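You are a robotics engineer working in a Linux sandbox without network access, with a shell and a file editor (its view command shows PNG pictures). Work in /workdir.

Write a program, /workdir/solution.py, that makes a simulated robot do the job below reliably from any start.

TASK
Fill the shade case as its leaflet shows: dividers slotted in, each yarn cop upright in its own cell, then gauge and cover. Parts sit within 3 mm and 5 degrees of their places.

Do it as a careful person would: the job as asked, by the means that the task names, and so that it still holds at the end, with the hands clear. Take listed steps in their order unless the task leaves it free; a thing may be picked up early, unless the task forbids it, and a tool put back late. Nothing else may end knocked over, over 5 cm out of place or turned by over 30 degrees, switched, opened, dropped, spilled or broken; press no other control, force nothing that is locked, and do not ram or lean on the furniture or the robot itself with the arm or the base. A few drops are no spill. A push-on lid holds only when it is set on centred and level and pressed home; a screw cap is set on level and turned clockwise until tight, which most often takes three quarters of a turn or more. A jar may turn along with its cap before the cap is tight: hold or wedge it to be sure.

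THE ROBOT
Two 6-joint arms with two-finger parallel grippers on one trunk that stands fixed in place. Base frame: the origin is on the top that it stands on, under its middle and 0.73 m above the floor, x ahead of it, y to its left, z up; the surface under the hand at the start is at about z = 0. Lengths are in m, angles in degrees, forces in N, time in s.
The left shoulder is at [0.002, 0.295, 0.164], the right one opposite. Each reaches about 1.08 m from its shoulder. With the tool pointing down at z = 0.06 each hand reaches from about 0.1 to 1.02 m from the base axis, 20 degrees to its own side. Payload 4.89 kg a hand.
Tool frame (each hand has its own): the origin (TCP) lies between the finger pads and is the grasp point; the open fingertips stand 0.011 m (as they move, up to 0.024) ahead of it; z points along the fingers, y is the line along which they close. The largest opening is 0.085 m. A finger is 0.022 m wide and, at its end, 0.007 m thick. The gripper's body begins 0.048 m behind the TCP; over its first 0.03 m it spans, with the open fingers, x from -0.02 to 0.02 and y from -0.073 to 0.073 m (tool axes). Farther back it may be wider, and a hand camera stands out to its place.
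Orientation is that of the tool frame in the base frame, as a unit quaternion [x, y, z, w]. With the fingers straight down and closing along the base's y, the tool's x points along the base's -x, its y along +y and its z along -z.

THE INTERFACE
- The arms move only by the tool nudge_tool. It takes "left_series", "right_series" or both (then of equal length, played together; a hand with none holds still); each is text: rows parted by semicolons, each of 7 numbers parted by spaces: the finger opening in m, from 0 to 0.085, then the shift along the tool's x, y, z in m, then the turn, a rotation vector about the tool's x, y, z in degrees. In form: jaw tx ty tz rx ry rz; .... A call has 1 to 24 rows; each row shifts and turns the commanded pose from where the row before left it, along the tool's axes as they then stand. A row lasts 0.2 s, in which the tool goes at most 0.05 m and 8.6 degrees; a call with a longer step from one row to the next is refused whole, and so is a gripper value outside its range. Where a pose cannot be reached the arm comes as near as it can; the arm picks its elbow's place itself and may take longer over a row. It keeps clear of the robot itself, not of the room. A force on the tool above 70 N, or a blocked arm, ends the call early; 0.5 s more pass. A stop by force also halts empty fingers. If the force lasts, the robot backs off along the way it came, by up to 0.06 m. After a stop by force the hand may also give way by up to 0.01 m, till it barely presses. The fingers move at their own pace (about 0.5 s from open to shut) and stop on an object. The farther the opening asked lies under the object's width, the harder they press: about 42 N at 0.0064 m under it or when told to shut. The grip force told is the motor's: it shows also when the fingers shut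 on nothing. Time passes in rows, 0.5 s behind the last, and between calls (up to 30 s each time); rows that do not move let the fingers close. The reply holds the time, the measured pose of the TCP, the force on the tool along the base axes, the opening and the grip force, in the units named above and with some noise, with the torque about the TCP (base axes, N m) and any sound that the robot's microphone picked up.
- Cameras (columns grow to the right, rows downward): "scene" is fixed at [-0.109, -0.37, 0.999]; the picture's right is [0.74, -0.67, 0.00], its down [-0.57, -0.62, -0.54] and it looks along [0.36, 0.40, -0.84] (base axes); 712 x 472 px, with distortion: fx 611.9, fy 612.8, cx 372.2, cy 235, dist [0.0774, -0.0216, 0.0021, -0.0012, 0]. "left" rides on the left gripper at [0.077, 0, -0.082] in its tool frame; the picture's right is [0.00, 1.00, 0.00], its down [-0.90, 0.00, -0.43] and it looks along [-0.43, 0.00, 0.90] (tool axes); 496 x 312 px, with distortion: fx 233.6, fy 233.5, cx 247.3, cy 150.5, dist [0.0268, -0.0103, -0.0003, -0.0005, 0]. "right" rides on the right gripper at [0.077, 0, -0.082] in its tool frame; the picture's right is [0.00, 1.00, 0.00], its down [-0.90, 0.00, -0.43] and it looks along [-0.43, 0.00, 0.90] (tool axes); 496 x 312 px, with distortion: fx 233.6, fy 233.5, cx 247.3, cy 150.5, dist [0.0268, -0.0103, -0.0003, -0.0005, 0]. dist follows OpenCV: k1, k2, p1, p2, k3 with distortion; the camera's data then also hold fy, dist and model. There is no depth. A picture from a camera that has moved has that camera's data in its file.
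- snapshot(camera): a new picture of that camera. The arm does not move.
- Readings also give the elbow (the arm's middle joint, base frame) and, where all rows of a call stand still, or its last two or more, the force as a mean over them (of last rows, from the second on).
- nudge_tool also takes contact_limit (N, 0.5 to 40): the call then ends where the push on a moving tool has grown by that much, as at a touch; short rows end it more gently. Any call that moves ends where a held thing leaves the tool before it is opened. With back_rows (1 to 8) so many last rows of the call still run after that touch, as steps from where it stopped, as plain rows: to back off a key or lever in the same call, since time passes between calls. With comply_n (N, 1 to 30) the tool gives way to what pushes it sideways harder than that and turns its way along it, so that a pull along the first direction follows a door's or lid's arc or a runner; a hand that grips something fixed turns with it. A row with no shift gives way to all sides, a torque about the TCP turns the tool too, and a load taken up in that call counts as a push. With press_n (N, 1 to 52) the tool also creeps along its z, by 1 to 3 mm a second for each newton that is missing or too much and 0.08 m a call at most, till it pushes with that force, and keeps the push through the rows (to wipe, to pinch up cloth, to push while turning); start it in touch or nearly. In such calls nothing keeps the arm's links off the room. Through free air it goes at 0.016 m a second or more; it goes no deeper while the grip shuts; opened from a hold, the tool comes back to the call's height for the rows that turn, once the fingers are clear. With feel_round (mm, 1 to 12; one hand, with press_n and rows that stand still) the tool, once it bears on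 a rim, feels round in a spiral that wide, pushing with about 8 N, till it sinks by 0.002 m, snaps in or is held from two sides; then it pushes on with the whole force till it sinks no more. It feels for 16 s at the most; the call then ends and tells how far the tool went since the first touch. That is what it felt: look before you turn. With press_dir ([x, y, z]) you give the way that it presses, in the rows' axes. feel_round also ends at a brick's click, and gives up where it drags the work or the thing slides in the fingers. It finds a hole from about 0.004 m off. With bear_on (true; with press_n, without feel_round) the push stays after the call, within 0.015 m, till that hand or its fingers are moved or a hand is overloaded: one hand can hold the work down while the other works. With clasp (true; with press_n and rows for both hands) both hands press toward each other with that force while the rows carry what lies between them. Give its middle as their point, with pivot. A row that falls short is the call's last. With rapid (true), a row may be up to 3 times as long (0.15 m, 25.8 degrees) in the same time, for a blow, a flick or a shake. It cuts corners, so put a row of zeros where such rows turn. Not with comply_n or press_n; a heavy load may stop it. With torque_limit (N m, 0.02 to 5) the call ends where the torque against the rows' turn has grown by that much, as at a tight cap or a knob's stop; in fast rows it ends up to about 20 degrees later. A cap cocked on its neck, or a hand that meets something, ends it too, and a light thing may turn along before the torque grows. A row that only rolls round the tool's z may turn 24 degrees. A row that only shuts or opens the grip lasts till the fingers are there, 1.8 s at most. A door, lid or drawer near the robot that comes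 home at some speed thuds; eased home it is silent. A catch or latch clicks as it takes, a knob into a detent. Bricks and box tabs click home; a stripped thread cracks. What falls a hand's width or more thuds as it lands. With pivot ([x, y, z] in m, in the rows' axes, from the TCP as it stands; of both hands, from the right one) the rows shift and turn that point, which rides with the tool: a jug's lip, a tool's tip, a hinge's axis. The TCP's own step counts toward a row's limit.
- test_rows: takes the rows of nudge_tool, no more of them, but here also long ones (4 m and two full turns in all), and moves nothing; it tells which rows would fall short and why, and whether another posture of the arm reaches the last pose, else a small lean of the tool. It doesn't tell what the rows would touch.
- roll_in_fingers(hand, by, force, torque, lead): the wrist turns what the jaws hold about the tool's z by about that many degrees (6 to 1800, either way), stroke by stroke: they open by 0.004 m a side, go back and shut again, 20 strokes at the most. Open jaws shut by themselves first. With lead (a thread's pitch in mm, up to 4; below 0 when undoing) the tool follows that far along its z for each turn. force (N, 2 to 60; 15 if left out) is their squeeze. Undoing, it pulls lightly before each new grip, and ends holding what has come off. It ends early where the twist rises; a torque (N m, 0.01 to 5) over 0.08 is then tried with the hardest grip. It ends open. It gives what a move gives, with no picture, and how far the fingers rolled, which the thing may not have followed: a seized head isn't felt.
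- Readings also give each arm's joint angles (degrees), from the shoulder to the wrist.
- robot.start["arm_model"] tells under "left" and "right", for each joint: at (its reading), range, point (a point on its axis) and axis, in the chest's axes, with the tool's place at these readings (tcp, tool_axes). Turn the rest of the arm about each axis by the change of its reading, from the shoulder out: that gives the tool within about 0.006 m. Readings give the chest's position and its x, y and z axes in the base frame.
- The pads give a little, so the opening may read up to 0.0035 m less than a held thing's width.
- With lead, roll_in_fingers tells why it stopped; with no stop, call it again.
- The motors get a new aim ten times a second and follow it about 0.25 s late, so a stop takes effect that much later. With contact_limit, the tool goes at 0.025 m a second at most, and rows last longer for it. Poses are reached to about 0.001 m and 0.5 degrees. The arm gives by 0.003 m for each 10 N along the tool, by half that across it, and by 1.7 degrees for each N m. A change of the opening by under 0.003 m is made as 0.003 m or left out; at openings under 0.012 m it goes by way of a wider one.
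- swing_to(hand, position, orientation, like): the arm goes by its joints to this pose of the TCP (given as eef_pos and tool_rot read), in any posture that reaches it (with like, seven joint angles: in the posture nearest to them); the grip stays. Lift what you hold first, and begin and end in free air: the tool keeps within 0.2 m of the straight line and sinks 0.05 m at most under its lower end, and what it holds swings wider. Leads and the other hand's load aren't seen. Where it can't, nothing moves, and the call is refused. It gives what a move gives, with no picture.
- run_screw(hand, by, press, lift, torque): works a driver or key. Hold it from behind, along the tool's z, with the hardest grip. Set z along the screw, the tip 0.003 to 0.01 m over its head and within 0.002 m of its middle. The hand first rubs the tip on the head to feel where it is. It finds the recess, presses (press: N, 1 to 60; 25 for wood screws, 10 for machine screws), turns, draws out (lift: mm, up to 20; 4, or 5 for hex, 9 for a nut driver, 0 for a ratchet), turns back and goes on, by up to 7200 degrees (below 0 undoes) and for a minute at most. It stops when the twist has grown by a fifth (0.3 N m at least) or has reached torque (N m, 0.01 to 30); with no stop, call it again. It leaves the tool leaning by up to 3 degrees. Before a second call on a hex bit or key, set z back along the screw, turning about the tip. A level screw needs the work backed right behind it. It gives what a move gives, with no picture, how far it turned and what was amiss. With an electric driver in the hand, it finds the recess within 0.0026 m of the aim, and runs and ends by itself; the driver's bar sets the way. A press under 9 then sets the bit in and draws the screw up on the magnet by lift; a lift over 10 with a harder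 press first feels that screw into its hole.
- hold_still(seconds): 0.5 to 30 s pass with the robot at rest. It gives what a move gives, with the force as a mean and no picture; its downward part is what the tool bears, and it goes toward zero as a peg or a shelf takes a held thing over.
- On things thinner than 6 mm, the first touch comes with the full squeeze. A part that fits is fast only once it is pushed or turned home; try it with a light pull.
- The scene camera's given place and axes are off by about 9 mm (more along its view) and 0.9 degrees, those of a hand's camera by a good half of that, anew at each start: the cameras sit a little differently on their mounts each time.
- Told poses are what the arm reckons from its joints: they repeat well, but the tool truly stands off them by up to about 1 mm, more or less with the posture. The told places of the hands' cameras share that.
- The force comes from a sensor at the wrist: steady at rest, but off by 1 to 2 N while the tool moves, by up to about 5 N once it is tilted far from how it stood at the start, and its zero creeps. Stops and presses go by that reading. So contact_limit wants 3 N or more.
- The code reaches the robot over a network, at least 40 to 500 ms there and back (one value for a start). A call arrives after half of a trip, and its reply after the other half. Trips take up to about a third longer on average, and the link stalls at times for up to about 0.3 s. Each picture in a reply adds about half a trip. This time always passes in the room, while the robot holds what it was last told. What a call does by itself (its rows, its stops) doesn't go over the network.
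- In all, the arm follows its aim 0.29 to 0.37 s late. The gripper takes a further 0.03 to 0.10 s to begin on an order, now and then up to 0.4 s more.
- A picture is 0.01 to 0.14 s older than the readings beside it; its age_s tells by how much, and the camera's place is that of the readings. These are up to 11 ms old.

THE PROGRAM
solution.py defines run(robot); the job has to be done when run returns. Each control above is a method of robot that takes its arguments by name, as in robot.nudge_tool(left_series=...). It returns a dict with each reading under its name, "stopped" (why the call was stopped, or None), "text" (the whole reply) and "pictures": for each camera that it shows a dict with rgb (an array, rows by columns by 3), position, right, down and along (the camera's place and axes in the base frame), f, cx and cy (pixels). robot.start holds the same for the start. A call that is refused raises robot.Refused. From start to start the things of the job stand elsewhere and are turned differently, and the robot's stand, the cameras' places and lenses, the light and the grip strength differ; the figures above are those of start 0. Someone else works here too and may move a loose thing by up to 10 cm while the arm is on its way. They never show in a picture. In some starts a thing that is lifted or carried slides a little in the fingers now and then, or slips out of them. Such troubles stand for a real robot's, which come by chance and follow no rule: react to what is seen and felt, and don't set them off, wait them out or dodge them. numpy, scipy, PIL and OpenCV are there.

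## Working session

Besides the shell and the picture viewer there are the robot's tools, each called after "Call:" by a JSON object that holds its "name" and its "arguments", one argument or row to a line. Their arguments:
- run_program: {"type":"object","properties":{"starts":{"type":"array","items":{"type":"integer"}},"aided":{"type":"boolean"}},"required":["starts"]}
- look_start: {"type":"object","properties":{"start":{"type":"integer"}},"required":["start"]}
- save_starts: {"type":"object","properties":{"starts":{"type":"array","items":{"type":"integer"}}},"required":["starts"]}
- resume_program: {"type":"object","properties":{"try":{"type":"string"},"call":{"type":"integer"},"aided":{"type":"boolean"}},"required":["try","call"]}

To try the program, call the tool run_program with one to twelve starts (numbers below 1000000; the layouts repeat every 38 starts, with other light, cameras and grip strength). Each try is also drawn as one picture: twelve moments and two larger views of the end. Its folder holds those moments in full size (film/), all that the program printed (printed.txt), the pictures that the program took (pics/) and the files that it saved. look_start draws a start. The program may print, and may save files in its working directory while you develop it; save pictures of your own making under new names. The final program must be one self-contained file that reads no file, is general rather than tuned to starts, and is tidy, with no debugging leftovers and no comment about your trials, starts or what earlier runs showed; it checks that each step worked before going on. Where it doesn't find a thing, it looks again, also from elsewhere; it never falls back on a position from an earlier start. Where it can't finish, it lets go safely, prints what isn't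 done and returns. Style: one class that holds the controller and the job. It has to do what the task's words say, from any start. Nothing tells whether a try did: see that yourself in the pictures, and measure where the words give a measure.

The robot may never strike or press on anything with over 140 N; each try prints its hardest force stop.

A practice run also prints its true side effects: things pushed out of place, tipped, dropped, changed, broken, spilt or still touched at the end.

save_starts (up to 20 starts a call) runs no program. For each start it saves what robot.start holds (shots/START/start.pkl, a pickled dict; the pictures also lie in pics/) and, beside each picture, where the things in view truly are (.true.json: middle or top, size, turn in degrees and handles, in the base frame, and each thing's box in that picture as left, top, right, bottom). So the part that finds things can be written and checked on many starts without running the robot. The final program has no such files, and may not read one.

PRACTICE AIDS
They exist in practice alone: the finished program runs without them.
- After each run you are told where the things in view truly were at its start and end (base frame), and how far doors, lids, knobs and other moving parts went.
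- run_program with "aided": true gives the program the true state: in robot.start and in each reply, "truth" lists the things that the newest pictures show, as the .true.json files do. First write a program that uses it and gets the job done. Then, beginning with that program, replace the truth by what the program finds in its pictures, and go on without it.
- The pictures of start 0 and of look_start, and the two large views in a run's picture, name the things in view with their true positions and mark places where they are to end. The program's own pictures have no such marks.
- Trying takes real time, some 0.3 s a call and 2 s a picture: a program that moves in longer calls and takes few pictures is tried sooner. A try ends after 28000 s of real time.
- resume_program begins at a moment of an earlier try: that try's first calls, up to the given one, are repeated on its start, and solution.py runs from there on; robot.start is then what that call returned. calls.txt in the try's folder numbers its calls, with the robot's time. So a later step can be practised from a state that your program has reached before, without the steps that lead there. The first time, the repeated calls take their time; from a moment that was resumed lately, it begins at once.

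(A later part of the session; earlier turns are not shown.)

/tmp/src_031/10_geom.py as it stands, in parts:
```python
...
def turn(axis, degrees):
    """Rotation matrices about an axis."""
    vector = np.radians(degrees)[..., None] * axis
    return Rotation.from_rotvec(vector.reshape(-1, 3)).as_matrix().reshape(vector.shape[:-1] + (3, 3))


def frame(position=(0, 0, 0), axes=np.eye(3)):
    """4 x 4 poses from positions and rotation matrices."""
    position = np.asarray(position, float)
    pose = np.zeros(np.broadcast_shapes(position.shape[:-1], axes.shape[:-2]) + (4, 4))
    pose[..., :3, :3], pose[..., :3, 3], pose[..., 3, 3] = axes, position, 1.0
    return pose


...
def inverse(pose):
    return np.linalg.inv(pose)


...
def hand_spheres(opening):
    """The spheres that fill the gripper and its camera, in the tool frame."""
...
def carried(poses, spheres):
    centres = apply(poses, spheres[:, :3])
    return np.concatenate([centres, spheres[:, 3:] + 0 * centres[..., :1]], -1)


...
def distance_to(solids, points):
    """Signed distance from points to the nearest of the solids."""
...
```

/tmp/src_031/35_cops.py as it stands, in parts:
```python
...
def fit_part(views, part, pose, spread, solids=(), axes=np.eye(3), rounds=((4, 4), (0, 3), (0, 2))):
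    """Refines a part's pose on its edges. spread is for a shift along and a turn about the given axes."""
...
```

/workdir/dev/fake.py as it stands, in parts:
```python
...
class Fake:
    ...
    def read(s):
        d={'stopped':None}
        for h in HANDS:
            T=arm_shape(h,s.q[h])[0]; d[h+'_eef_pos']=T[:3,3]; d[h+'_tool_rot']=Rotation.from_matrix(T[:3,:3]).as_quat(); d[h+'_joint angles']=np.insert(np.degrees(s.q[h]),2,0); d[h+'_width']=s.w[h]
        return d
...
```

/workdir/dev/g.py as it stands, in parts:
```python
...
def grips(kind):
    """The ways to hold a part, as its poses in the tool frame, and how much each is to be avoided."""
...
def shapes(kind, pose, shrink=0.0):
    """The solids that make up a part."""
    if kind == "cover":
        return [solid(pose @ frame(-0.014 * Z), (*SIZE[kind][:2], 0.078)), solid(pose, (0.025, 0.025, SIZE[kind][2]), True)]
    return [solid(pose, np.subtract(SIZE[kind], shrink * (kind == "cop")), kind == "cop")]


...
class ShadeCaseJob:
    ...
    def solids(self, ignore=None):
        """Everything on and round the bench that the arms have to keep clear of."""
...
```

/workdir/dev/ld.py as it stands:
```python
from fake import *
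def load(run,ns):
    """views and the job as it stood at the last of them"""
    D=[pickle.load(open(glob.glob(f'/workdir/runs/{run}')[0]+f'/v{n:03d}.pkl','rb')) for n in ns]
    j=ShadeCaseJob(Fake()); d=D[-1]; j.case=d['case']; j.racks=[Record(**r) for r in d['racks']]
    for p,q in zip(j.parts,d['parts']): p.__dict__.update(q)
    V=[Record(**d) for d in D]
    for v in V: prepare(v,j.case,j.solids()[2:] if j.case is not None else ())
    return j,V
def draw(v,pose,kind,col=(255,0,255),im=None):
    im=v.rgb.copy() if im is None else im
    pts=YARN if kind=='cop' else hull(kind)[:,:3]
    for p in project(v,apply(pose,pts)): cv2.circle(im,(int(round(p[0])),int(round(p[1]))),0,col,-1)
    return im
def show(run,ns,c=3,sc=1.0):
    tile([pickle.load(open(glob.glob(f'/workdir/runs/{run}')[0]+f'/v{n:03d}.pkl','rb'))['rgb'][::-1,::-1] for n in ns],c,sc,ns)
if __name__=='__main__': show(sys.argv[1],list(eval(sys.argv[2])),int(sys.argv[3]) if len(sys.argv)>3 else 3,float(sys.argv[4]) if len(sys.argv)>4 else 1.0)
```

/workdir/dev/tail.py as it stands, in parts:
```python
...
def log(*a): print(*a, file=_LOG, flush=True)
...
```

View /workdir/dev/v/t.png

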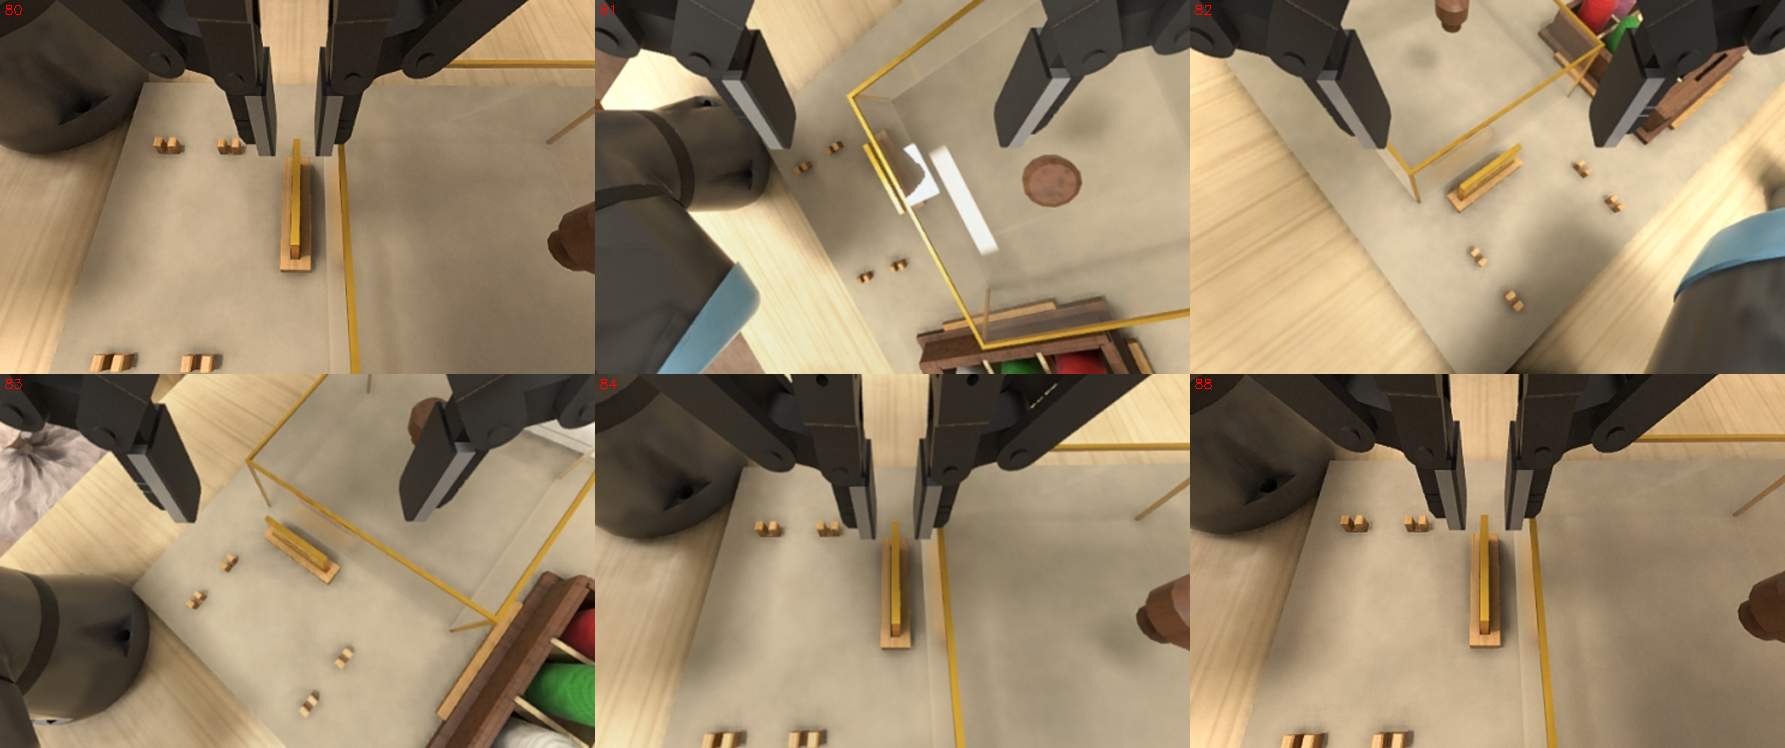

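View /workdir/runs/034_start119/film.png

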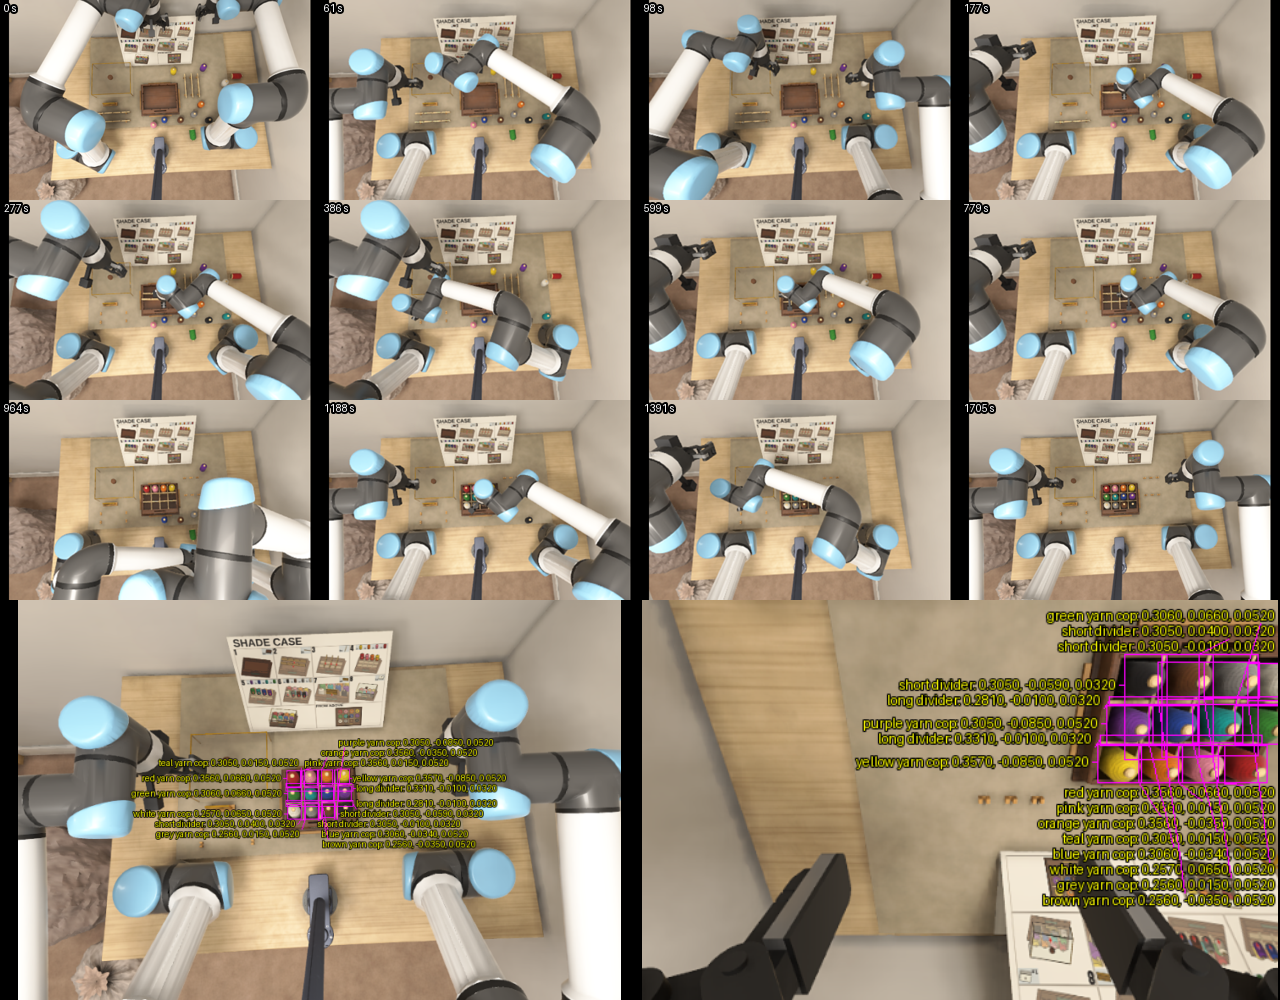

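```bash
cd /workdir/dev; cat > /tmp/t3.py <<'E'
from ld import *
for n in list(range(10,40))+[80,84]:
    j,V=load('034_start119',[n]); 
    j2,_=load('034_start119',[30]); p=j2.parts[-1]
    t=time.time(); f=fit_part(V,p,p.pose,[0.004,0.004,0.0003,0.002,0.002,0.06],j2.solids(p)[2:],rounds=((8,4),(0,3),(0,2)))
    if f.tried>10: print(n,V[0].hand,f.tried,round(f.share,2),(f.pose-p.pose)[:2,3]*1e3,round(time.time()-t,2))
E
./pd /tmp/t3.py; sed -n 1,105p ../runs/034_start119/log.txt | cut -c1-170 | sed -n '3,8p;38,105p'; cat ../src/35_cops.py | sed -n '95,170p'
```

```text
17 left 116 0.65 [-0.2 -0.6] 0.02
18 left 79 0.9 [-0.4  0.1] 0.02
19 left 183 0.87 [ 0.2 -0. ] 0.02
20 left 181 0.96 [0.1 0. ] 0.03
21 right 35 0.86 [-0.7  0. ] 0.01
24 right 23 0.96 [-0.5  1.6] 0.01
27 right 30 0.87 [-0.1  0. ] 0.02
28 left 28 0.0 [0. 0.] 0.0
29 left 37 0.0 [0. 0.] 0.0
30 left 40 0.0 [0. 0.] 0.0
31 left 36 0.36 [2.2 0.3] 0.01
32 left 44 0.0 [0. 0.] 0.0
33 left 21 0.0 [0. 0.] 0.0
34 left 15 0.0 [0. 0.] 0.0
35 left 27 0.0 [0. 0.] 0.0
36 left 28 0.0 [0. 0.] 0.0
37 right 21 0.0 [0. 0.] 0.0
80 right 47 0.0 [0. 0.] 0.0
84 left 48 0.0 [0. 0.] 0.0
[45 98s] PLAN back long divider [226.6 269.6  25.7] ['right home lean0 cost0.5'] cpu0.3
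   confirm v21 back long divider True sh1.00/68 moved [-0.  -0.1 -0.1] err[ 0.6 -0.4 -0.4] tilt0/0
   pick right w4.0 lean-0
   grip v22 True sh0.94/35 [-0.   0.1 -0. ] 0.0 err[-0.6 -0.3 -1. ] tilt0/0
      . [-6.  0.  0.  0. 12.] is [-6.  -0.8  0.1 -0.8 11.9] load [-0.2 -0.2 -0.1  0.1 -0.3]
      . [-6.   0.   0.  -1.3 10.7] is [-5.8 -0.8  0.1 -1.6 11.1] load [-0.1  0.2  0.  -0.  -0.4]
   slot True calls 36 [ 0.  -0.4 -1.4]
   verify v23 back long divider True sh0.93/68 [ 0.6 -0.5 -1.9] err[ 0.7 -0.6 -1.4] tilt0/0
[99 211s] PLAN front long divider [176.7 281.7  25.8] ['right home lean0 cost0.6'] cpu0.2
   confirm v24 front long divider True sh0.68/68 moved [-0.2 -1.4  0. ] err[ 0.5 10.3 -0.2] tilt0/0
   pick right w4.0 lean-0
   grip v25 True sh0.69/36 [1.3 0.1 0. ] 0.0 err[-0.4  9.2 -0.8] tilt0/0
      . [-6.  0.  0.  0. 12.] is [-6.8 -0.1  0.3  0.2 12.1] load [-0.8 -0.3 -0.2  1.  -0.6]
      . [-6.   0.   0.  -1.3 10.7] is [-6.7 -0.2  0.2 -0.1 11.3] load [-0.5 -0.1 -0.2  2.4 -0.2]
      . [-6.   0.   0.  -2.6  9.4] is [-6.5 -0.2  0.2 -0.  10.5] load [-1.  -0.2 -0.1  3.7 -0.3]
      . [-6.   1.5  0.  -2.6  9.4] is [-6.3  0.6  0.1 -0.1 10.7] load [ 0.1 -1.5 -0.1  3.7  0.4]
      . [-6.   1.2  0.  -2.6  9.4] is [-6.3  0.8  0.1 -0.2 10.6] load [ 0.3 -1.2 -0.1  3.5  0.5]
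      . [-6.  -1.5  0.  -2.6  9.4] is [-6.6 -0.6 -0.3 -0.2 10.3] load [ 0.5  1.1 -0.1  2.9  0.3]
      . [-6.  -1.4  0.  -2.6  9.4] is [-6.6 -0.7 -0.4 -0.2 10.3] load [ 0.5  0.8 -0.1  2.9  0.4]
      . [-6.   2.5  0.  -2.6  9.4] is [-6.2  1.2 -0.1 -0.7  9.8] load [ 0.6 -1.4 -0.   3.5  0.7]
      . [-6.   2.3  0.  -2.6  9.4] is [-6.2  1.5 -0.4 -0.7  9.8] load [ 0.7 -1.1 -0.   3.3  0.8]
      . [-6.  -2.5  0.  -2.6  9.4] is [-6.7 -1.2 -0.3 -0.8  9.7] load [1.2 1.5 0.1 2.7 1. ]
      . [-6.  -2.2  0.  -2.6  9.4] is [-6.7 -1.3 -0.4 -0.8  9.7] load [1.2 1.3 0.  2.6 1. ]
      . [-6.   3.5  0.  -2.6  9.4] is [-6.8  1.9 -0.3 -1.2  9. ] load [ 1.8 -1.4 -0.2  2.6  0.8]
      . [-5.9  3.3  0.  -2.6  9.4] is [-6.9  2.  -0.2 -1.2  9. ] load [ 1.5 -1.2 -0.2  2.8  0.6]
      . [-5.9 -3.5  0.  -2.6  9.4] is [-6.7 -2.9 -0.2 -1.3  9.8] load [ 0.5  1.1 -0.1  3.4  0.7]
      . [-5.9 -3.3  0.  -2.6  9.4] is [-6.7 -3.  -0.3 -1.3  9.8] load [ 0.6  0.9 -0.1  3.5  0.6]
      . [-5.9  5.   0.  -2.6  9.4] is [-6.3  3.8 -0.9 -1.4 10. ] load [ 0.1 -1.7 -0.1  3.7 -0.1]
      . [-5.9  4.7  0.  -2.6  9.4] is [-6.3  3.9 -0.8 -1.4 10. ] load [ 0.3 -1.4 -0.2  3.4  0. ]
      . [-5.9 -5.   0.  -2.6  9.4] is [-6.9 -4.6 -1.1 -1.5 10.4] load [ 0.7  0.4 -0.2  1.7  0.6]
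      . [-5.9 -5.   0.  -2.6  9.4] is [-7.  -4.6 -1.1 -1.5 10.4] load [ 0.7  0.2 -0.2  1.4  0.8]
   slot False calls 24 [-3.   6.1 35.7]
   LEVEL [-0.   0.  -1.1]
   grip v26 True sh0.69/35 [0.7 0.  0. ] 0.0 err[-0.4  7.9  0.1] tilt0/0
      . [-6.  0.  0.  0. 12.] is [-6.3 -0.2  0.   0.5 12.2] load [-0.  -0.2 -0.  -0.6 -0.4]
      . [-6.   0.   0.  -1.3 10.7] is [-6.2 -0.2  0.   0.5 11.1] load [-0.4 -0.3 -0.   1.6 -0.1]
      . [-6.   0.   0.  -2.6  9.4] is [-6.  -0.   0.2 -0.2  9.8] load [-1.3 -0.3  0.   3.9 -0.4]
      . [-6.   1.5  0.  -2.6  9.4] is [-5.8  0.7  0.1 -0.3  9.7] load [-0.4 -1.5  0.1  3.2 -0.4]
      . [-6.   1.2  0.  -2.6  9.4] is [-5.7  0.6 -0.3 -0.3  9.7] load [-0.8 -0.9  0.1  3.4 -0.5]
      . [-6.  -1.5  0.  -2.6  9.4] is [-5.6 -0.   0.2 -0.6  9.4] load [-0.5  1.   0.1  3.  -0.6]
      . [-6.  -1.4  0.  -2.6  9.4] is [-5.5 -0.1  0.1 -0.6  9.4] load [-0.5  0.9  0.1  3.  -0.6]
      . [-6.   2.5  0.  -2.6  9.4] is [-5.7  1.6  0.1 -0.8  8.9] load [-0.7 -2.  -0.2  3.4 -0.6]
      . [-6.   2.1  0.  -2.6  9.4] is [-5.7  1.9 -0.2 -0.8  8.9] load [-0.5 -1.8 -0.2  3.3 -0.7]
      . [-6.  -2.5  0.  -2.6  9.4] is [-6.  -2.  -1.2 -0.7 10.4] load [-0.9  0.8 -0.2  3.6 -1.1]
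      . [-6.  -2.4  0.  -2.6  9.4] is [-6.  -2.2 -1.2 -0.8 10.3] load [-1.   0.5 -0.2  3.5 -1. ]
      . [-6.   3.5  0.  -2.6  9.4] is [-5.4  2.6 -0.6 -1.1  9.7] load [-0.3 -2.  -0.2  3.2 -0.2]
      . [-6.   3.1  0.  -2.6  9.4] is [-5.4  2.7 -0.5 -1.1  9.7] load [-0.2 -1.8 -0.1  3.3 -0.4]
      . [-6.  -3.5  0.  -2.6  9.4] is [-6.2 -3.8 -0.4 -1.  10.1] load [-0.1  0.  -0.1  1.8 -0.3]
      . [-6.  -3.5  0.  -2.6  9.4] is [-6.2 -3.8 -0.4 -1.  10.1] load [ 0.  -0.2 -0.2  1.6 -0.4]
      . [-6.  -3.5  0.  -3.9  8.1] is [-6.4 -3.5  0.1 -1.7  8.9] load [-1.1 -0.8 -0.3  4.1 -0.5]
      . [-6.   5.   0.  -3.9  8.1] is [-5.6  4.2 -0.2 -2.1  7.6] load [ 0.1 -2.4 -0.3  2.6 -0.3]
      . [-6.   4.5  0.  -3.9  8.1] is [-5.6  4.5 -0.4 -2.1  7.6] load [ 0.2 -2.3 -0.3  2.5 -0.3]
      . [-3.   4.5  0.  -3.9  8.1] is [-3.1  4.2 -0.6 -1.8  8.8] load [-0.7 -0.7 -0.3  1.9 -0.2]
      . [-1.9  4.5  0.  -3.9  8.1] is [-2.2  4.2 -0.7 -2.2  8.1] load [-1.  -0.8 -0.4  2.4 -0.2]
      . [-0.8  4.5  0.  -3.9  8.1] is [-0.9  4.4 -0.5 -2.   8.3] load [-0.9 -0.8 -0.3  2.2 -0. ]
      . [ 0.3  4.5  0.  -3.9  8.1] is [ 0.1  4.3 -0.6 -2.   8.3] load [-1.1 -0.4 -0.1  2.5 -0.1]
      . [ 1.4  4.5  0.  -3.9  8.1] is [ 1.2  4.7 -0.1 -2.4  8.2] load [-0.8 -0.7 -0.1  2.2  0. ]
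      . [ 2.5  4.5  0.  -3.9  8.1] is [ 2.3  4.7 -0.1 -2.   8. ] load [-0.6 -0.5  0.   2.4 -0.2]
      . [ 3.6  4.5  0.  -3.9  8.1] is [ 2.9  5.   0.1 -2.2  8.4] load [-1.6 -0.6 -0.1  2.8 -0.6]
      . [ 4.7  4.5  0.  -3.9  8.1] is [ 3.2  4.8  0.2 -2.2  8.1] load [-1.  -0.5 -0.1  2.7 -0.7]
      . [ 5.8  4.5  0.  -3.9  8.1] is [ 4.1  5.3  0.1 -2.5  8.3] load [-1.4 -0.6 -0.2  2.8 -0.6]
      . [ 6.9  4.5  0.  -3.9  8.1] is [ 5.6  5.1 -0.1 -2.5  8.3] load [-1.9 -0.6  0.   3.4 -0.8]
      . [ 8.   2.5  0.  -3.9  8.1] is [ 6.7  4.3  0.5 -2.4  8.4] load [-1.4  0.6 -0.2  3.4 -0.8]
      . [ 8.  -2.5  0.  -3.9  8.1] is [ 6.8 -2.   0.2 -2.5  8.6] load [-0.6  1.1 -0.   3.6 -0.8]
      . [ 8.   4.   0.  -3.9  8.1] is [ 7.6  2.5 -0.7 -2.5  8.1] load [-0.2 -2.2 -0.2  3.4 -0.2]
      . [ 8.  -4.   0.  -3.9  8.1] is [ 7.4 -3.7 -0.7 -2.9  8.5] load [-0.4  0.8 -0.2  3.1 -0.7]
      . [ 8.   6.   0.  -3.9  8.1] is [ 7.2  5.4 -0.1 -3.   8.4] load [ 0.  -1.6 -0.1  2.6 -0.4]
      . [ 8.  -6.   0.  -3.9  8.1] is [ 6.4 -5.6 -0.2 -3.3  8.4] load [ 0.6  0.3  0.2  0.4 -0.3]
   slot False calls 38 [-2.9 -7.3 33.8]
   LEVEL [-0.   0.  -0.4]
   grip v27 True sh0.65/37 [ 1.2 -0.1  0. ] 0.0 err[3.7 5.7 0.7] tilt1/0
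   down True [ 1.1  0.4 -0. ]
[199 406s] identify v28-30 cpu0 missing: ['front long divider']
[212 436s] FALLEN v28-36 front long divider ['m0.57', 'm0.49', 'c0.23'] [243.3 324.1  23.2] err[ 0.3  0.1 -0.8] tilt0/1 cpu9
            levels.append(np.percentile(sample(view.tones, project(view, skin))[:, 0], 80)
                          - np.percentile(sample(view.tones, project(view, bench))[:, 0], 70))
    return np.median(levels) if levels else np.nan


def scores(views, part, poses, solids=()):
    """How well the colours bear out a part at each pose (0 to 1), and how many pictures' worth of it is in sight."""
    total = worth = np.zeros(len(poses))
    for view in views:
        if not in_sight(view, poses[:, :3, 3]).any():
            continue
        eye, score = unit(apply(inverse(poses), view.pose[None, :3, 3])[:, 0]), 0.0
        for sign, points, normals in SKINS[part.kind][::-1]:
            facing = eye @ normals.T
            weights = np.maximum(0.35 - np.abs(facing) if sign == -1 else facing - 0.1, 0)
            spots = apply(poses, points)[weights > 0]
            values, seen = np.zeros(weights.shape), weights.copy()
            values[weights > 0] = sample(likeness(view, part.colour), project(view, spots))
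            seen[weights > 0] *= in_sight(view, spots, solids)
            score = score + sign * dot(values, seen) / (seen.sum(1) + 1e-9)
        share = seen.sum(1) / (weights.sum(1) + 1e-9)
        total, worth = total + share * score, worth + share
    return total / (worth + 0.3), worth


def contrast(view, first, second):
    """An image that falls by 1 from where the picture has the first tones to where it has the second."""
    change = np.subtract(first, second)
    direction = change * (0.25, 1, 1)
    return view.tones @ np.float32(direction / (direction @ change))


def part_edges(view, pose, part, solids):
    """The edges of a part that stand out in this view; of a cop among the others in the case, only its tip does."""
    if part.kind == "cop":
        (yarn, round_yarn), (tip, round_tip) = outline(view, pose, YARN, solids), outline(view, pose, TIP, solids, 16)
        bare = (inside(view, pose, TIP, yarn) < -1.5) & (yarn[:, 2] > -0.027)
        eye = apply(inverse(pose), view.pose[None, :3, 3])
        backed = (inside(view, pose, YARN, tip) > 1.5) & (eye[0, 2] > 0.035)
        foot, out = (values[dot(FOOT[1], unit(eye - FOOT[0])) > 0.15] for values in FOOT)
        into_wood = contrast(view, YARNS[part.colour], TIP_TONES)
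        edges = [(-into_wood, 0.06, tip[backed], round_tip[backed]),
                 (contrast(view, YARNS[part.colour], 0), 0.06, yarn[bare], round_yarn[bare]),
                 (into_wood, 0.06, *seen_edges(view, pose, foot, np.cross(Z, out), -Z, solids))]
        return edges[:1] if part.done else edges
    if part.kind == "gauge":
        points, normals = outline(view, pose, corners_of(SIZE["gauge"]), solids, 80)
        bare = (points[:, 2] > -0.008) | part.fallen
        return [(view.tones @ np.float32([0.4, -1, 1]), 0.03, points[bare], normals[bare])]
    if part.fallen and part.kind != "cover":
        axes = max(turn(X, np.arange(0, 360, 90)), key=lambda axes: (pose[:3, :3] @ axes)[2, 2])
        upper_face = [values @ axes.T for values in along_lines(rectangle(*np.abs(SIZE[part.kind] @ axes) / 2, 24))]
        return [(view.light, 0.02, *seen_edges(view, pose, *upper_face, solids)),
                (woodiness(view), 0.02, *outline(view, pose, corners_of(SIZE[part.kind]), solids, 40))]
    edges = seen_edges(view, pose, *TOP_EDGES[part.kind], solids)
    if part.kind == "cover":
        return [(view.tones[..., 2], 0.03, *edges), (view.tones[..., 1], 0.02, *outline(view, pose, KNOB, solids))]
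    return [(view.light, 0.02, *edges)]


def fit_part(views, part, pose, spread, solids=(), axes=np.eye(3), rounds=((4, 4), (0, 3), (0, 2))):
    """Refines a part's pose on its edges. spread is for a shift along and a turn about the given axes."""
    middle = frame(pose[:3, 3], axes)

    def place(values, view):
        return middle @ nudged(values[:6]) @ inverse(middle) @ pose, view.pose

    values, met, tried = fit_edges(views, lambda view, at: part_edges(view, at, part, solids), place, spread, rounds)
    return Record(pose=place(values, views[0])[0], share=met / max(tried, 1), tried=tried)
```

```bash
cd /workdir/dev; grep -A60 'MEASURE v79' ../runs/034_start123/log.txt | cut -c1-220; sed -n 1,60p ../src/00_head.py; grep -n 'TOP_EDGES' -B3 -A12 ../src/40_kit.py ../src/35_cops.py | sed -n 1,70p
```

```text
[630 1301s] MEASURE v79 case [ 0.3 -0.3] red -0.7,-0.2 pin -0.7,0.8 ora -0.4,-1.5 yel 0.3,-0.4 gre -0.0,1.0 tea -0.5,-0.9 blu 0.6,-0.9 pur -1.3,-0.1 whi 0.1,-0.0 gre 0.7,-0.9 bro -0.9,-0.8 bla 0.2,-0.8
[630 1301s] PLAN gauge [328.9 340.4  32.3] ['left home lean0 cost6.8'] cpu0.4
   confirm v80 gauge True sh1.00/45 moved [ 0.8 -0.7 -0. ] 
   pick left w4.7 lean-0
   grip v81 True sh1.00/21 [0.7 0.5 0. ] -0.0 
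      . [-6.  0.  0.  0. 12.] is [-5.8  0.1  0.3  0.7 12.6] load [-0.2  0.4 -0.3  0.5 -0.3]
      . [-6.   0.   0.  -1.3 10.7] is [-5.8 -0.2 -0.  -0.9 11. ] load [-0.3  0.4 -0.3  0.8 -0.8]
      . [-6.   0.   0.  -2.6  9.4] is [-5.7 -0.2 -0.  -2.5  9.4] load [-0.3  0.2 -0.1  0.7 -0.9]
      . [-6.   0.   0.  -3.9  8.1] is [-5.6 -0.3 -0.1 -2.7  9.2] load [-0.3  0.3 -0.1  0.3 -0.4]
      . [-3.   0.   0.  -3.9  8.1] is [-2.5 -0.2 -0.  -2.9  9. ] load [-0.2  0.4 -0.1 -0.  -0. ]
      . [-1.9  0.   0.  -3.9  8.1] is [-1.6  0.1  0.3 -3.2  8.7] load [-0.2  0.3 -0.1  0.2 -0.2]
      . [-0.8  0.   0.  -3.9  8.1] is [-0.5 -0.4 -0.2 -3.1  8.8] load [ 0.   0.8 -0.3 -0.4  0.3]
      . [ 0.3  0.   0.  -3.9  8.1] is [ 0.7  0.1  0.3 -3.4  8.5] load [-0.1  0.7 -0.3 -0.1  0.1]
      . [ 1.4  0.   0.  -3.9  8.1] is [ 1.8 -0.3 -0.1 -3.2  8.7] load [-0.1  1.1 -0.4  0.7 -0.7]
      . [ 2.5  0.   0.  -3.9  8.1] is [ 2.1 -0.1  0.  -3.3  8.9] load [-2.3  0.5 -0.4  0.1  0.2]
      . [ 3.6  0.   0.  -3.9  8.1] is [ 2.   0.2  0.3 -2.8  9.8] load [-3.9  1.4 -0.3  1.1 -0.3]
      . [ 2.8  0.   0.  -3.9  0. ] is [ 1.7  0.   0.1 -2.5  1.8] load [-2.2 -0.1 -0.  -1.9  2. ]
      . [ 2.7  0.   0.  -3.9 -1.3] is [ 1.6  0.   0.1 -2.7  0.2] load [-2.  -0.2  0.1 -1.2  1.7]
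      . [ 2.5  0.   0.  -3.9 -2.6] is [ 1.8 -0.   0.  -2.9 -1.1] load [-1.9  0.4  0.  -0.5  1.2]
      . [ 2.4  0.   0.  -3.9 -3.9] is [ 1.9  0.   0.1 -2.9 -2.7] load [-1.8 -0.1  0.1  0.4  0.1]
      . [ 2.4  0.   0.  -6.9 -6.9] is [ 1.8  0.   0.1 -6.1 -5.9] load [ 0.2 -0.1  0.2 -1.4  1.5]
      . [ 2.4  0.   0.  -9.9 -9.9] is [ 2.  -0.1 -0.  -9.2 -9. ] load [ 0.4 -0.  -0.  -2.3  2.3]
      . [  2.4   0.    0.  -12.9 -12.9] is [  1.8  -0.1  -0.  -12.3 -12.1] load [ 0.2 -0.1  0.2 -0.9  1.2]
      . [  2.4   0.    0.  -15.9 -15.9] is [  1.8  -0.3  -0.2 -15.7 -15.5] load [ 0.3  0.1  0.  -0.7  1.1]
      . [  2.4   0.    0.  -18.9 -18.9] is [  2.1  -0.1  -0.  -18.  -18. ] load [0.3 0.1 0.  2.4 0.9]
      . [  2.4   0.    0.  -21.9 -21.9] is [  2.   -0.5  -0.6 -18.1 -18.2] load [ 1.6  0.8  0.3 10.4  1.7]
   slot True calls 27 [ 0.5  1.9 -0.4]
   verify v82 gauge True sh0.87/47 [0.4 0.9 1. ] 
[687 1418s] MEASURE v87 case [-0.3  0.2] red -0.7,-0.2 pin -0.5,0.9 ora -0.3,-1.3 yel 0.5,-0.3 gre -0.0,0.7 tea -0.2,-0.9 blu 1.0,-0.7 pur -0.9,0.1 whi 0.4,-0.1 gre 2.4,-1.1 bro -0.8,-0.6 bla 0.6,-0.4
   pinch grey cop 45 False
   pinch grey cop 135 False
[687 1418s] PLAN cover [487.4 408.4  62.1] ['left home lean0 cost0.8'] cpu0.2
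   confirm v88 cover True sh0.80/178 moved [-0.2 -0.2 -0.3] 
   pick left w27.7 lean-0
   grip v89 True sh0.73/132 [ 0.6  0.1 -0.7] 0.0 
   down True [-0.1 -0.3  1.4]
   verify v90 cover True sh0.79/175 [ 0.6 -0.7 -0.2] 
AUDIT [] [ 0.3 -0.1 -0.4] -0.08 grey cop [ 3.  -0.9  0.5] tilt0 yaw74.0 black cop unseen gauge unseen cover unseen
[722 1504s] END []
"""Fills the shade case: long dividers, short dividers, twelve yarn cops, gauge, cover."""
from types import SimpleNamespace as Record

import cv2
import numpy as np
from scipy.ndimage import black_tophat, uniform_filter1d
from scipy.spatial.transform import Rotation

X, Y, Z = np.eye(3)
HANDS = ("right", "left")

# The arm. The left one is the mirror image of the right one.
ARM_BASE = np.array([0.06, -0.42, 0.164])
UPPER_ARM, FOREARM, ARM_OFFSET, WRIST_LINK, HAND_LENGTH = 0.425, 0.392, 0.134, 0.1, 0.242
JOINT_LOW = np.radians([-165, -90, 12, -60, 25, -170])
JOINT_HIGH = np.radians([165, 105, 158, 265, 155, 170])
JOINT_WEIGHTS = np.array([3, 3, 3, 1.5, 1.5, 1])
RESTS = np.radians([(*joints, 90, 0) for joints in ((0, -35, 115, 80), (-25, -35, 115, 80), (0, -40, 100, 105),
                                                    (-25, -40, 100, 105), (25, -15, 80, 65), (55, 0, 55, 35), (80, 0, 50, 20))])
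CAMERA_AT = np.array([0.077, 0.0, -0.0815])
OPEN = 0.085
WRIST_MARGIN, ELBOW_MARGIN, BASE_MARGIN = 0.04, 0.028, 0.008
POST = np.array([[0, 0, 0.02, 0.055], [0, 0, 0.07, 0.055], [0.03, 0, 0.12, 0.035]]
                + [[-0.02 - 0.16 * k, 0, 0.1 + 0.7 * k, 0.03] for k in np.linspace(0, 1, 20)])

# Heights over the table, and the parts' sizes along their own axes (z is up as they are to stand).
MAT, CASE_FLOOR, GAUGE_FLOOR, RIM, CLEAR = 0.009, 0.017, 0.0315, 0.0488, 0.105
SIZE = {"long": (0.201, 0.004, 0.03), "short": (0.151, 0.004, 0.03), "gauge": (0.07, 0.005, 0.046),
        "cop": (0.036, 0.036, 0.069), "cover": (0.222, 0.188, 0.106)}

# The bench in the case's frame (the middle of the cells, on the table): middle, lean about y, size.
FIXTURES = [((0, 0, -0.5), 0, (3, 3, 1)),                      # table
            ((0.12, 0, 0), 0, (0.58, 0.86, 2 * MAT)),          # mat
            ((0, -1.11, 0), 0, (3, 1, 3)),                     # side wall
            ((0.91, 0, 0), 0, (1, 3, 3)),                      # back wall
            ((0.367, 0, 0.112), 30, (0.16, 0.425, 0.33)),      # leaflet
            ((-0.007, 0, 0), 0, (0.22, 0.27, 2 * CASE_FLOOR)), # the case's plinth, then its walls
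            ((0.0773, 0, 0), 0, (0.0085, 0.213, 2 * RIM)), ((-0.0853, 0, 0), 0, (0.0246, 0.213, 2 * RIM)),
            ((-0.008, 0.1023, 0), 0, (0.179, 0.0086, 2 * RIM)), ((-0.008, -0.1023, 0), 0, (0.179, 0.0086, 2 * RIM))]
ROWS, COLUMNS, GAUGE_SLOT = (0.05, 0.0, -0.05), (0.075, 0.025, -0.025, -0.075), -0.0846

# Where the cameras look from: offsets from the case, and spots in the case's frame with an offset from each.
CASE_VIEWS = np.array([(0.1, 0.1, 0.2), (-0.1, 0.12, 0.2), (-0.08, -0.14, 0.18), (0.1, -0.12, 0.2), (0, 0, 0.2)])
CASE_PANS = (0, 18, -18, 18, -22)
BENCH = np.array([-0.33, 0.3, -0.64, 0.6])
BENCH_VIEWS = {"right": [(0.15, -0.02, (-0.1, 0, 0.33)), (0.1, -0.2, (-0.02, 0.12, 0.28)), (0.1, -0.36, (-0.08, 0.02, 0.33)),
                         (-0.12, -0.42, (0.18, 0.06, 0.3)), (-0.05, -0.25, (0.03, -0.03, 0.32)),
                         (-0.18, -0.2, (0.14, 0.05, 0.31)), (-0.17, 0.03, (0.1, 0, 0.33))],
               "left": [(-0.06, 0.29, (0.17, 0.04, 0.24)), (-0.06, 0.29, (-0.12, -0.1, 0.24)), (0.11, 0.32, (-0.06, 0.06, 0.36)),
                        (0.12, 0.12, (-0.08, 0.06, 0.33))]}

# The leaflet's order, row by row from the back left, with each yarn's tones against the mat (see tones).
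YARNS = {"red": (-0.76, 0.96, 0.41), "pink": (-0.11, 0.38, -0.08), "orange": (-0.48, 0.49, 1.0),
         "yellow": (-0.37, 0.06, 1.16), "green": (-0.71, -0.63, 0.23), "teal": (-0.53, -1.06, -0.65),
         "blue": (-0.83, -0.3, -0.87), "purple": (-0.5, 0.45, -0.64), "white": (0.16, -0.04, -0.11),
         "grey": (-0.29, -0.05, -0.14), "brown": (-0.79, 0.28, 0.3), "black": (-1.06, -0.02, -0.13)}
TIP_TONES = (0.2, 0.03, 0.13)
BACKGROUNDS = {"mat": (0, 0, 0), "shade": (-0.4, 0.02, 0.05), "table": (0.12, 0.04, 0.11), "wood": (-0.15, 0.08, 0.3),
               "case": (-0.35, 0.17, 0.1)}
../src/35_cops.py-39-TIP = rings([(0.0062, 0.0642, 0), (0.0062, 0.0675, 0), (0.0042, 0.069, 0)], 24)[0]
../src/35_cops.py-40-KNOB = rings([(0.0125, 0.0715, 0), (0.0125, 0.0835, 0), (0.0105, 0.0875, 0)], 24)[0]
../src/35_cops.py-41-SLOTS = [((c + s * 0.0023, -0.001, 0.015), (c + s * 0.0023, 0.001, 0.015), 2, -s * X) for c in (-0.05, 0, 0.05) for s in (1, -1)]
../src/35_cops.py:42:TOP_EDGES = {"long": along_lines(rectangle(0.1005, 0.002, 0.015, 24) + SLOTS),
../src/35_cops.py-43-             "short": along_lines(rectangle(0.0755, 0.002, 0.015, 24)),
../src/35_cops.py-44-             "cover": along_lines(rectangle(0.111, 0.094, 0.0245, 20) + rectangle(0.108, 0.091, 0.0245, 20, -1))}
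../src/35_cops.py-45-SKINS["cover"] = [(1, *along_lines([(a, b, count, Z) for a, b, count, _ in rectangle(0.1095, 0.0925, 0.0245, 16)])[::2])]
../src/35_cops.py-46-
../src/35_cops.py-47-# Where a plate shows dark marks that tell its top from its bottom: the slots, and the gauge's print.
../src/35_cops.py-48-MARKS = {"long": grid([-0.05, 0, 0.05], [0.002], [0.006, 0.01, 0.0145]),
../src/35_cops.py-49-         "short": grid([-0.025, 0.025], [0.002], [-0.006, -0.01, -0.0145]),
../src/35_cops.py-50-         "gauge": grid(np.arange(-0.015, 0.016, 0.003), [0.0025], [0.0045, 0.014, 0.017])}
../src/35_cops.py-51-
../src/35_cops.py-52-
../src/35_cops.py-53-def woodiness(view):
../src/35_cops.py-54-    """An image in which the dividers' wood stands over the mat, the case and the table."""
--
../src/35_cops.py-146-        upper_face = [values @ axes.T for values in along_lines(rectangle(*np.abs(SIZE[part.kind] @ axes) / 2, 24))]
../src/35_cops.py-147-        return [(view.light, 0.02, *seen_edges(view, pose, *upper_face, solids)),
../src/35_cops.py-148-                (woodiness(view), 0.02, *outline(view, pose, corners_of(SIZE[part.kind]), solids, 40))]
../src/35_cops.py:149:    edges = seen_edges(view, pose, *TOP_EDGES[part.kind], solids)
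../src/35_cops.py-150-    if part.kind == "cover":
../src/35_cops.py-151-        return [(view.tones[..., 2], 0.03, *edges), (view.tones[..., 1], 0.02, *outline(view, pose, KNOB, solids))]
../src/35_cops.py-152-    return [(view.light, 0.02, *edges)]
../src/35_cops.py-153-
../src/35_cops.py-154-
../src/35_cops.py-155-def fit_part(views, part, pose, spread, solids=(), axes=np.eye(3), rounds=((4, 4), (0, 3), (0, 2))):
../src/35_cops.py-156-    """Refines a part's pose on its edges. spread is for a shift along and a turn about the given axes."""
../src/35_cops.py-157-    middle = frame(pose[:3, 3], axes)
../src/35_cops.py-158-
../src/35_cops.py-159-    def place(values, view):
../src/35_cops.py-160-        return middle @ nudged(values[:6]) @ inverse(middle) @ pose, view.pose
../src/35_cops.py-161-
```

```bash
cd /workdir/dev; cat > /tmp/t4.py <<'E'
import glob,re,numpy as np
# shift of the cops between the measure before the gauge and the one after
rows=[]
for f in sorted(glob.glob('/workdir/runs/0[23]*/log.txt')):
    L=open(f).read().split('\n'); last=None; g=False
    for l in L:
        if 'MEASURE' in l:
            v=re.findall(r'(\w\w\w) (None|-?\d+\.\d,-?\d+\.\d)',l.split(']',2)[2])
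            v=np.array([[np.nan]*2 if x=='None' else [float(a) for a in x.split(',')] for k,x in v])
            if g and last is not None and len(v)==12:
                d=v-last; d-=np.nanmedian(d,0); rows.append(d); 
                if np.nanmax(np.abs(d))>1: print(f.split('/')[3],[(i,last[i],v[i]) for i in range(12) if np.abs(d[i]).max()>1])
            last=v; g=False
        if 'verify' in l and 'gauge True' in l: g=True
print(len(rows),np.nanstd(rows,0).round(2).T)
E
./pd /tmp/t4.py
```

```text
030_start29 [(9, array([-0.1,  0.3]), array([2.8, 0. ]))]
034_start123 [(9, array([ 0.7, -0.9]), array([ 2.4, -1.1]))]
39 [[0.2  0.12 0.13 0.19 0.18 0.12 0.13 0.11 0.16 0.55 0.14 0.19]
 [0.25 0.14 0.16 0.18 0.16 0.12 0.1  0.1  0.16 0.13 0.22 0.23]]
```

```bash
cd /workdir/dev; grep -n 'def hand_spheres' -A32 ../src/10_geom.py; grep -n 'def fingertips' -A5 ../src/10_geom.py; cat > /tmp/t5.py <<'E'
from ld import *
import re
for f in sorted(glob.glob('/workdir/runs/03[04]*/log.txt')):
    s=open(f).read(); m=list(re.finditer(r'verify v(\d+) gauge True',s))
    if not m: continue
    n=int(m[-1].group(1)); d=pickle.load(open(f.replace('log.txt',f'v{n:03d}.pkl'),'rb')); g=d['parts'][-2]
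    t=inverse(d['case'])@g['pose']@inverse(g['grip'])
    print(f.split('/')[3],'tool at',(t[:3,3]*1e3).round(1),'z',t[:3,2].round(2),re.findall(r'PLAN gauge.*\[\'(.*)\'\]',s)[-1])
j,V=load('034_start123',[88]); p=[q for q in j.parts if q.name=='grey cop'][0]
for name in ('grey cop','brown cop'):
  p=[q for q in j.parts if q.name==name][0]
  for opening in (0.052,0.048,0.045):
    for yaw in (45,135):
      for dz in (0,0.004,0.008):
        pose=frame(dz*Z)@j.case@p.home@frame(axes=turn(Z,yaw)); tool=pose@inverse(grips('cop')[0][0])
        sp=carried(tool,hand_spheres(opening)); 
        print(name,opening,yaw,dz,'gauge %.1f'%(1e3*(distance_to(shapes('gauge',j.parts[-2].pose),sp[:,:3])-sp[:,3]).min()),'all %.1f'%(1e3*(distance_to(j.solids(p),sp[:,:3])-sp[:,3]).min()))
E
./pd /tmp/t5.py
```

```text
131:def hand_spheres(opening):
132-    """The spheres that fill the gripper and its camera, in the tool frame."""
133-    half, tip = opening / 2, fingertips(opening)
134-    spheres = [(0, 0, -0.145, 0.04), (0, 0, -0.118, 0.04), (0.084, 0, -0.097, 0.024), (0.052, 0, -0.112, 0.014)]
135-    for s in (1, -1):
136-        spheres += [(0, s * 0.017, -0.072, 0.025), (-0.04, 0, -0.098 + s * 0.008, 0.023)]
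137-        for x in (-0.006, 0.006):
138-            spheres += [(x, s * (half + 0.0038), tip - 0.005, 0.0055), (x, s * (half + 0.006), tip - 0.014, 0.007),
139-                        (x, s * (half + 0.007), tip - 0.024, 0.007), (x, s * (half + 0.007), tip - 0.034, 0.008),
140-                        (x, s * (half + 0.016), tip - 0.048, 0.013), (x, s * (half / 2 + 0.036), tip / 2 - 0.06, 0.013),
141-                        (x, s * 0.054, -0.073, 0.014), (x, s * (half / 2 + 0.012), tip / 2 - 0.056, 0.012)]
142-    return np.array(spheres)
143-
144-
145-def carried(poses, spheres):
146-    centres = apply(poses, spheres[:, :3])
147-    return np.concatenate([centres, spheres[:, 3:] + 0 * centres[..., :1]], -1)
148-
149-
150-def solid(pose, size, round_=False):
151-    """A box, or a cylinder along its z, about the middle given by pose."""
152-    return Record(pose=pose, half=np.asarray(size) / 2, round_=round_)
153-
154-
155-def distance_to(solids, points):
156-    """Signed distance from points to the nearest of the solids."""
157-    nearest = np.full(points.shape[:-1], 1.0)
158-    for shape in solids:
159-        local = np.abs((points - shape.pose[:3, 3]) @ shape.pose[:3, :3])
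160-        if shape.round_:
161-            local[..., 0], local[..., 1] = np.hypot(local[..., 0], local[..., 1]), 0.0
162-        excess = local - shape.half
163-        outside = np.maximum(excess, 0)
126:def fingertips(opening):
127-    """How far the fingertips stand ahead of the TCP."""
128-    return 0.024 - 0.013 * (opening / OPEN) ** 2.5
129-
130-
131-def hand_spheres(opening):
030_start13 tool at [-84.1   0.7  87. ] z [ 0. -0. -1.] right home lean0 cost1.2
030_start23 tool at [-84.5   0.1  86.3] z [ 0. -0. -1.] left pass w65 lean90 cost5.5
030_start29 tool at [-84.3   2.3  89.6] z [ 0. -0. -1.] left pass w65 lean-90 cost6.4
030_start32 tool at [-84.5  15.2  87.9] z [-0. -0. -1.] right pass w41 lean180 cost11.5
030_start39 tool at [-84.7   0.4  89.3] z [-0.  0. -1.] right home lean0 cost1.6
030_start4 tool at [-84.4  -2.6  89.2] z [ 0. -0. -1.] right pass w65 lean110 cost9.0
034_start112 tool at [-84.7  -1.   89.7] z [ 0. -0. -1.] left pass w65 lean-110 cost8.0
034_start113 tool at [-84.2  -2.3  89.5] z [-0. -0. -1.] right home lean0 cost1.1
034_start114 tool at [-83.8   0.8  88.9] z [ 0. -0. -1.] right home lean0 cost1.2
034_start115 tool at [-84.2  -2.4  90.1] z [-0.  0. -1.] right home lean0 cost0.9
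034_start116 tool at [-84.1  -2.3  89. ] z [ 0. -0. -1.] right home lean0 cost1.2
034_start117 tool at [-84.3  -2.3  90.7] z [ 0.  0. -1.] right home lean0 cost1.0
034_start118 tool at [-84.2  -0.8  90. ] z [ 0. -0. -1.] right home lean0 cost1.2
034_start120 tool at [-84.3  -2.   89.6] z [ 0. -0. -1.] right home lean0 cost1.2
034_start121 tool at [-84.   -1.1  90.4] z [ 0. -0. -1.] right home lean0 cost1.1
034_start122 tool at [-84.3  -2.   89.5] z [-0. -0. -1.] right home lean0 cost0.9
034_start123 tool at [-84.8  25.3  89.1] z [ 0.  0. -1.] left home lean0 cost6.8
grey cop 0.052 45 0 gauge 1.0 all 1.0
grey cop 0.052 45 0.004 gauge 1.0 all 1.0
grey cop 0.052 45 0.008 gauge 1.0 all 1.0
grey cop 0.052 135 0 gauge -2.8 all -2.8
grey cop 0.052 135 0.004 gauge -2.5 all -2.5
grey cop 0.052 135 0.008 gauge -2.5 all -2.5
grey cop 0.048 45 0 gauge 0.9 all 0.9
grey cop 0.048 45 0.004 gauge 0.9 all 0.9
grey cop 0.048 45 0.008 gauge 0.9 all 0.9
grey cop 0.048 135 0 gauge -1.7 all -1.7
grey cop 0.048 135 0.004 gauge -1.1 all -1.1
grey cop 0.048 135 0.008 gauge -1.1 all -1.1
grey cop 0.045 45 0 gauge 1.0 all 1.0
grey cop 0.045 45 0.004 gauge 1.1 all 1.1
grey cop 0.045 45 0.008 gauge 1.2 all 1.2
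grey cop 0.045 135 0 gauge -0.7 all -0.7
grey cop 0.045 135 0.004 gauge -0.0 all -0.0
grey cop 0.045 135 0.008 gauge -0.0 all -0.0
brown cop 0.052 45 0 gauge -2.8 all -2.8
brown cop 0.052 45 0.004 gauge -2.5 all -2.5
brown cop 0.052 45 0.008 gauge -2.5 all -2.5
brown cop 0.052 135 0 gauge 4.1 all 4.1
brown cop 0.052 135 0.004 gauge 4.1 all 4.1
brown cop 0.052 135 0.008 gauge 4.1 all 4.1
brown cop 0.048 45 0 gauge -1.7 all -1.7
brown cop 0.048 45 0.004 gauge -1.1 all -1.1
brown cop 0.048 45 0.008 gauge -1.1 all -1.1
brown cop 0.048 135 0 gauge 3.5 all 3.5
brown cop 0.048 135 0.004 gauge 3.5 all 3.5
brown cop 0.048 135 0.008 gauge 3.5 all 3.5
brown cop 0.045 45 0 gauge -0.7 all -0.7
brown cop 0.045 45 0.004 gauge -0.0 all -0.0
brown cop 0.045 45 0.008 gauge -0.0 all -0.0
brown cop 0.045 135 0 gauge 3.3 all 3.3
brown cop 0.045 135 0.004 gauge 3.3 all 3.3
brown cop 0.045 135 0.008 gauge 3.3 all 3.3
```

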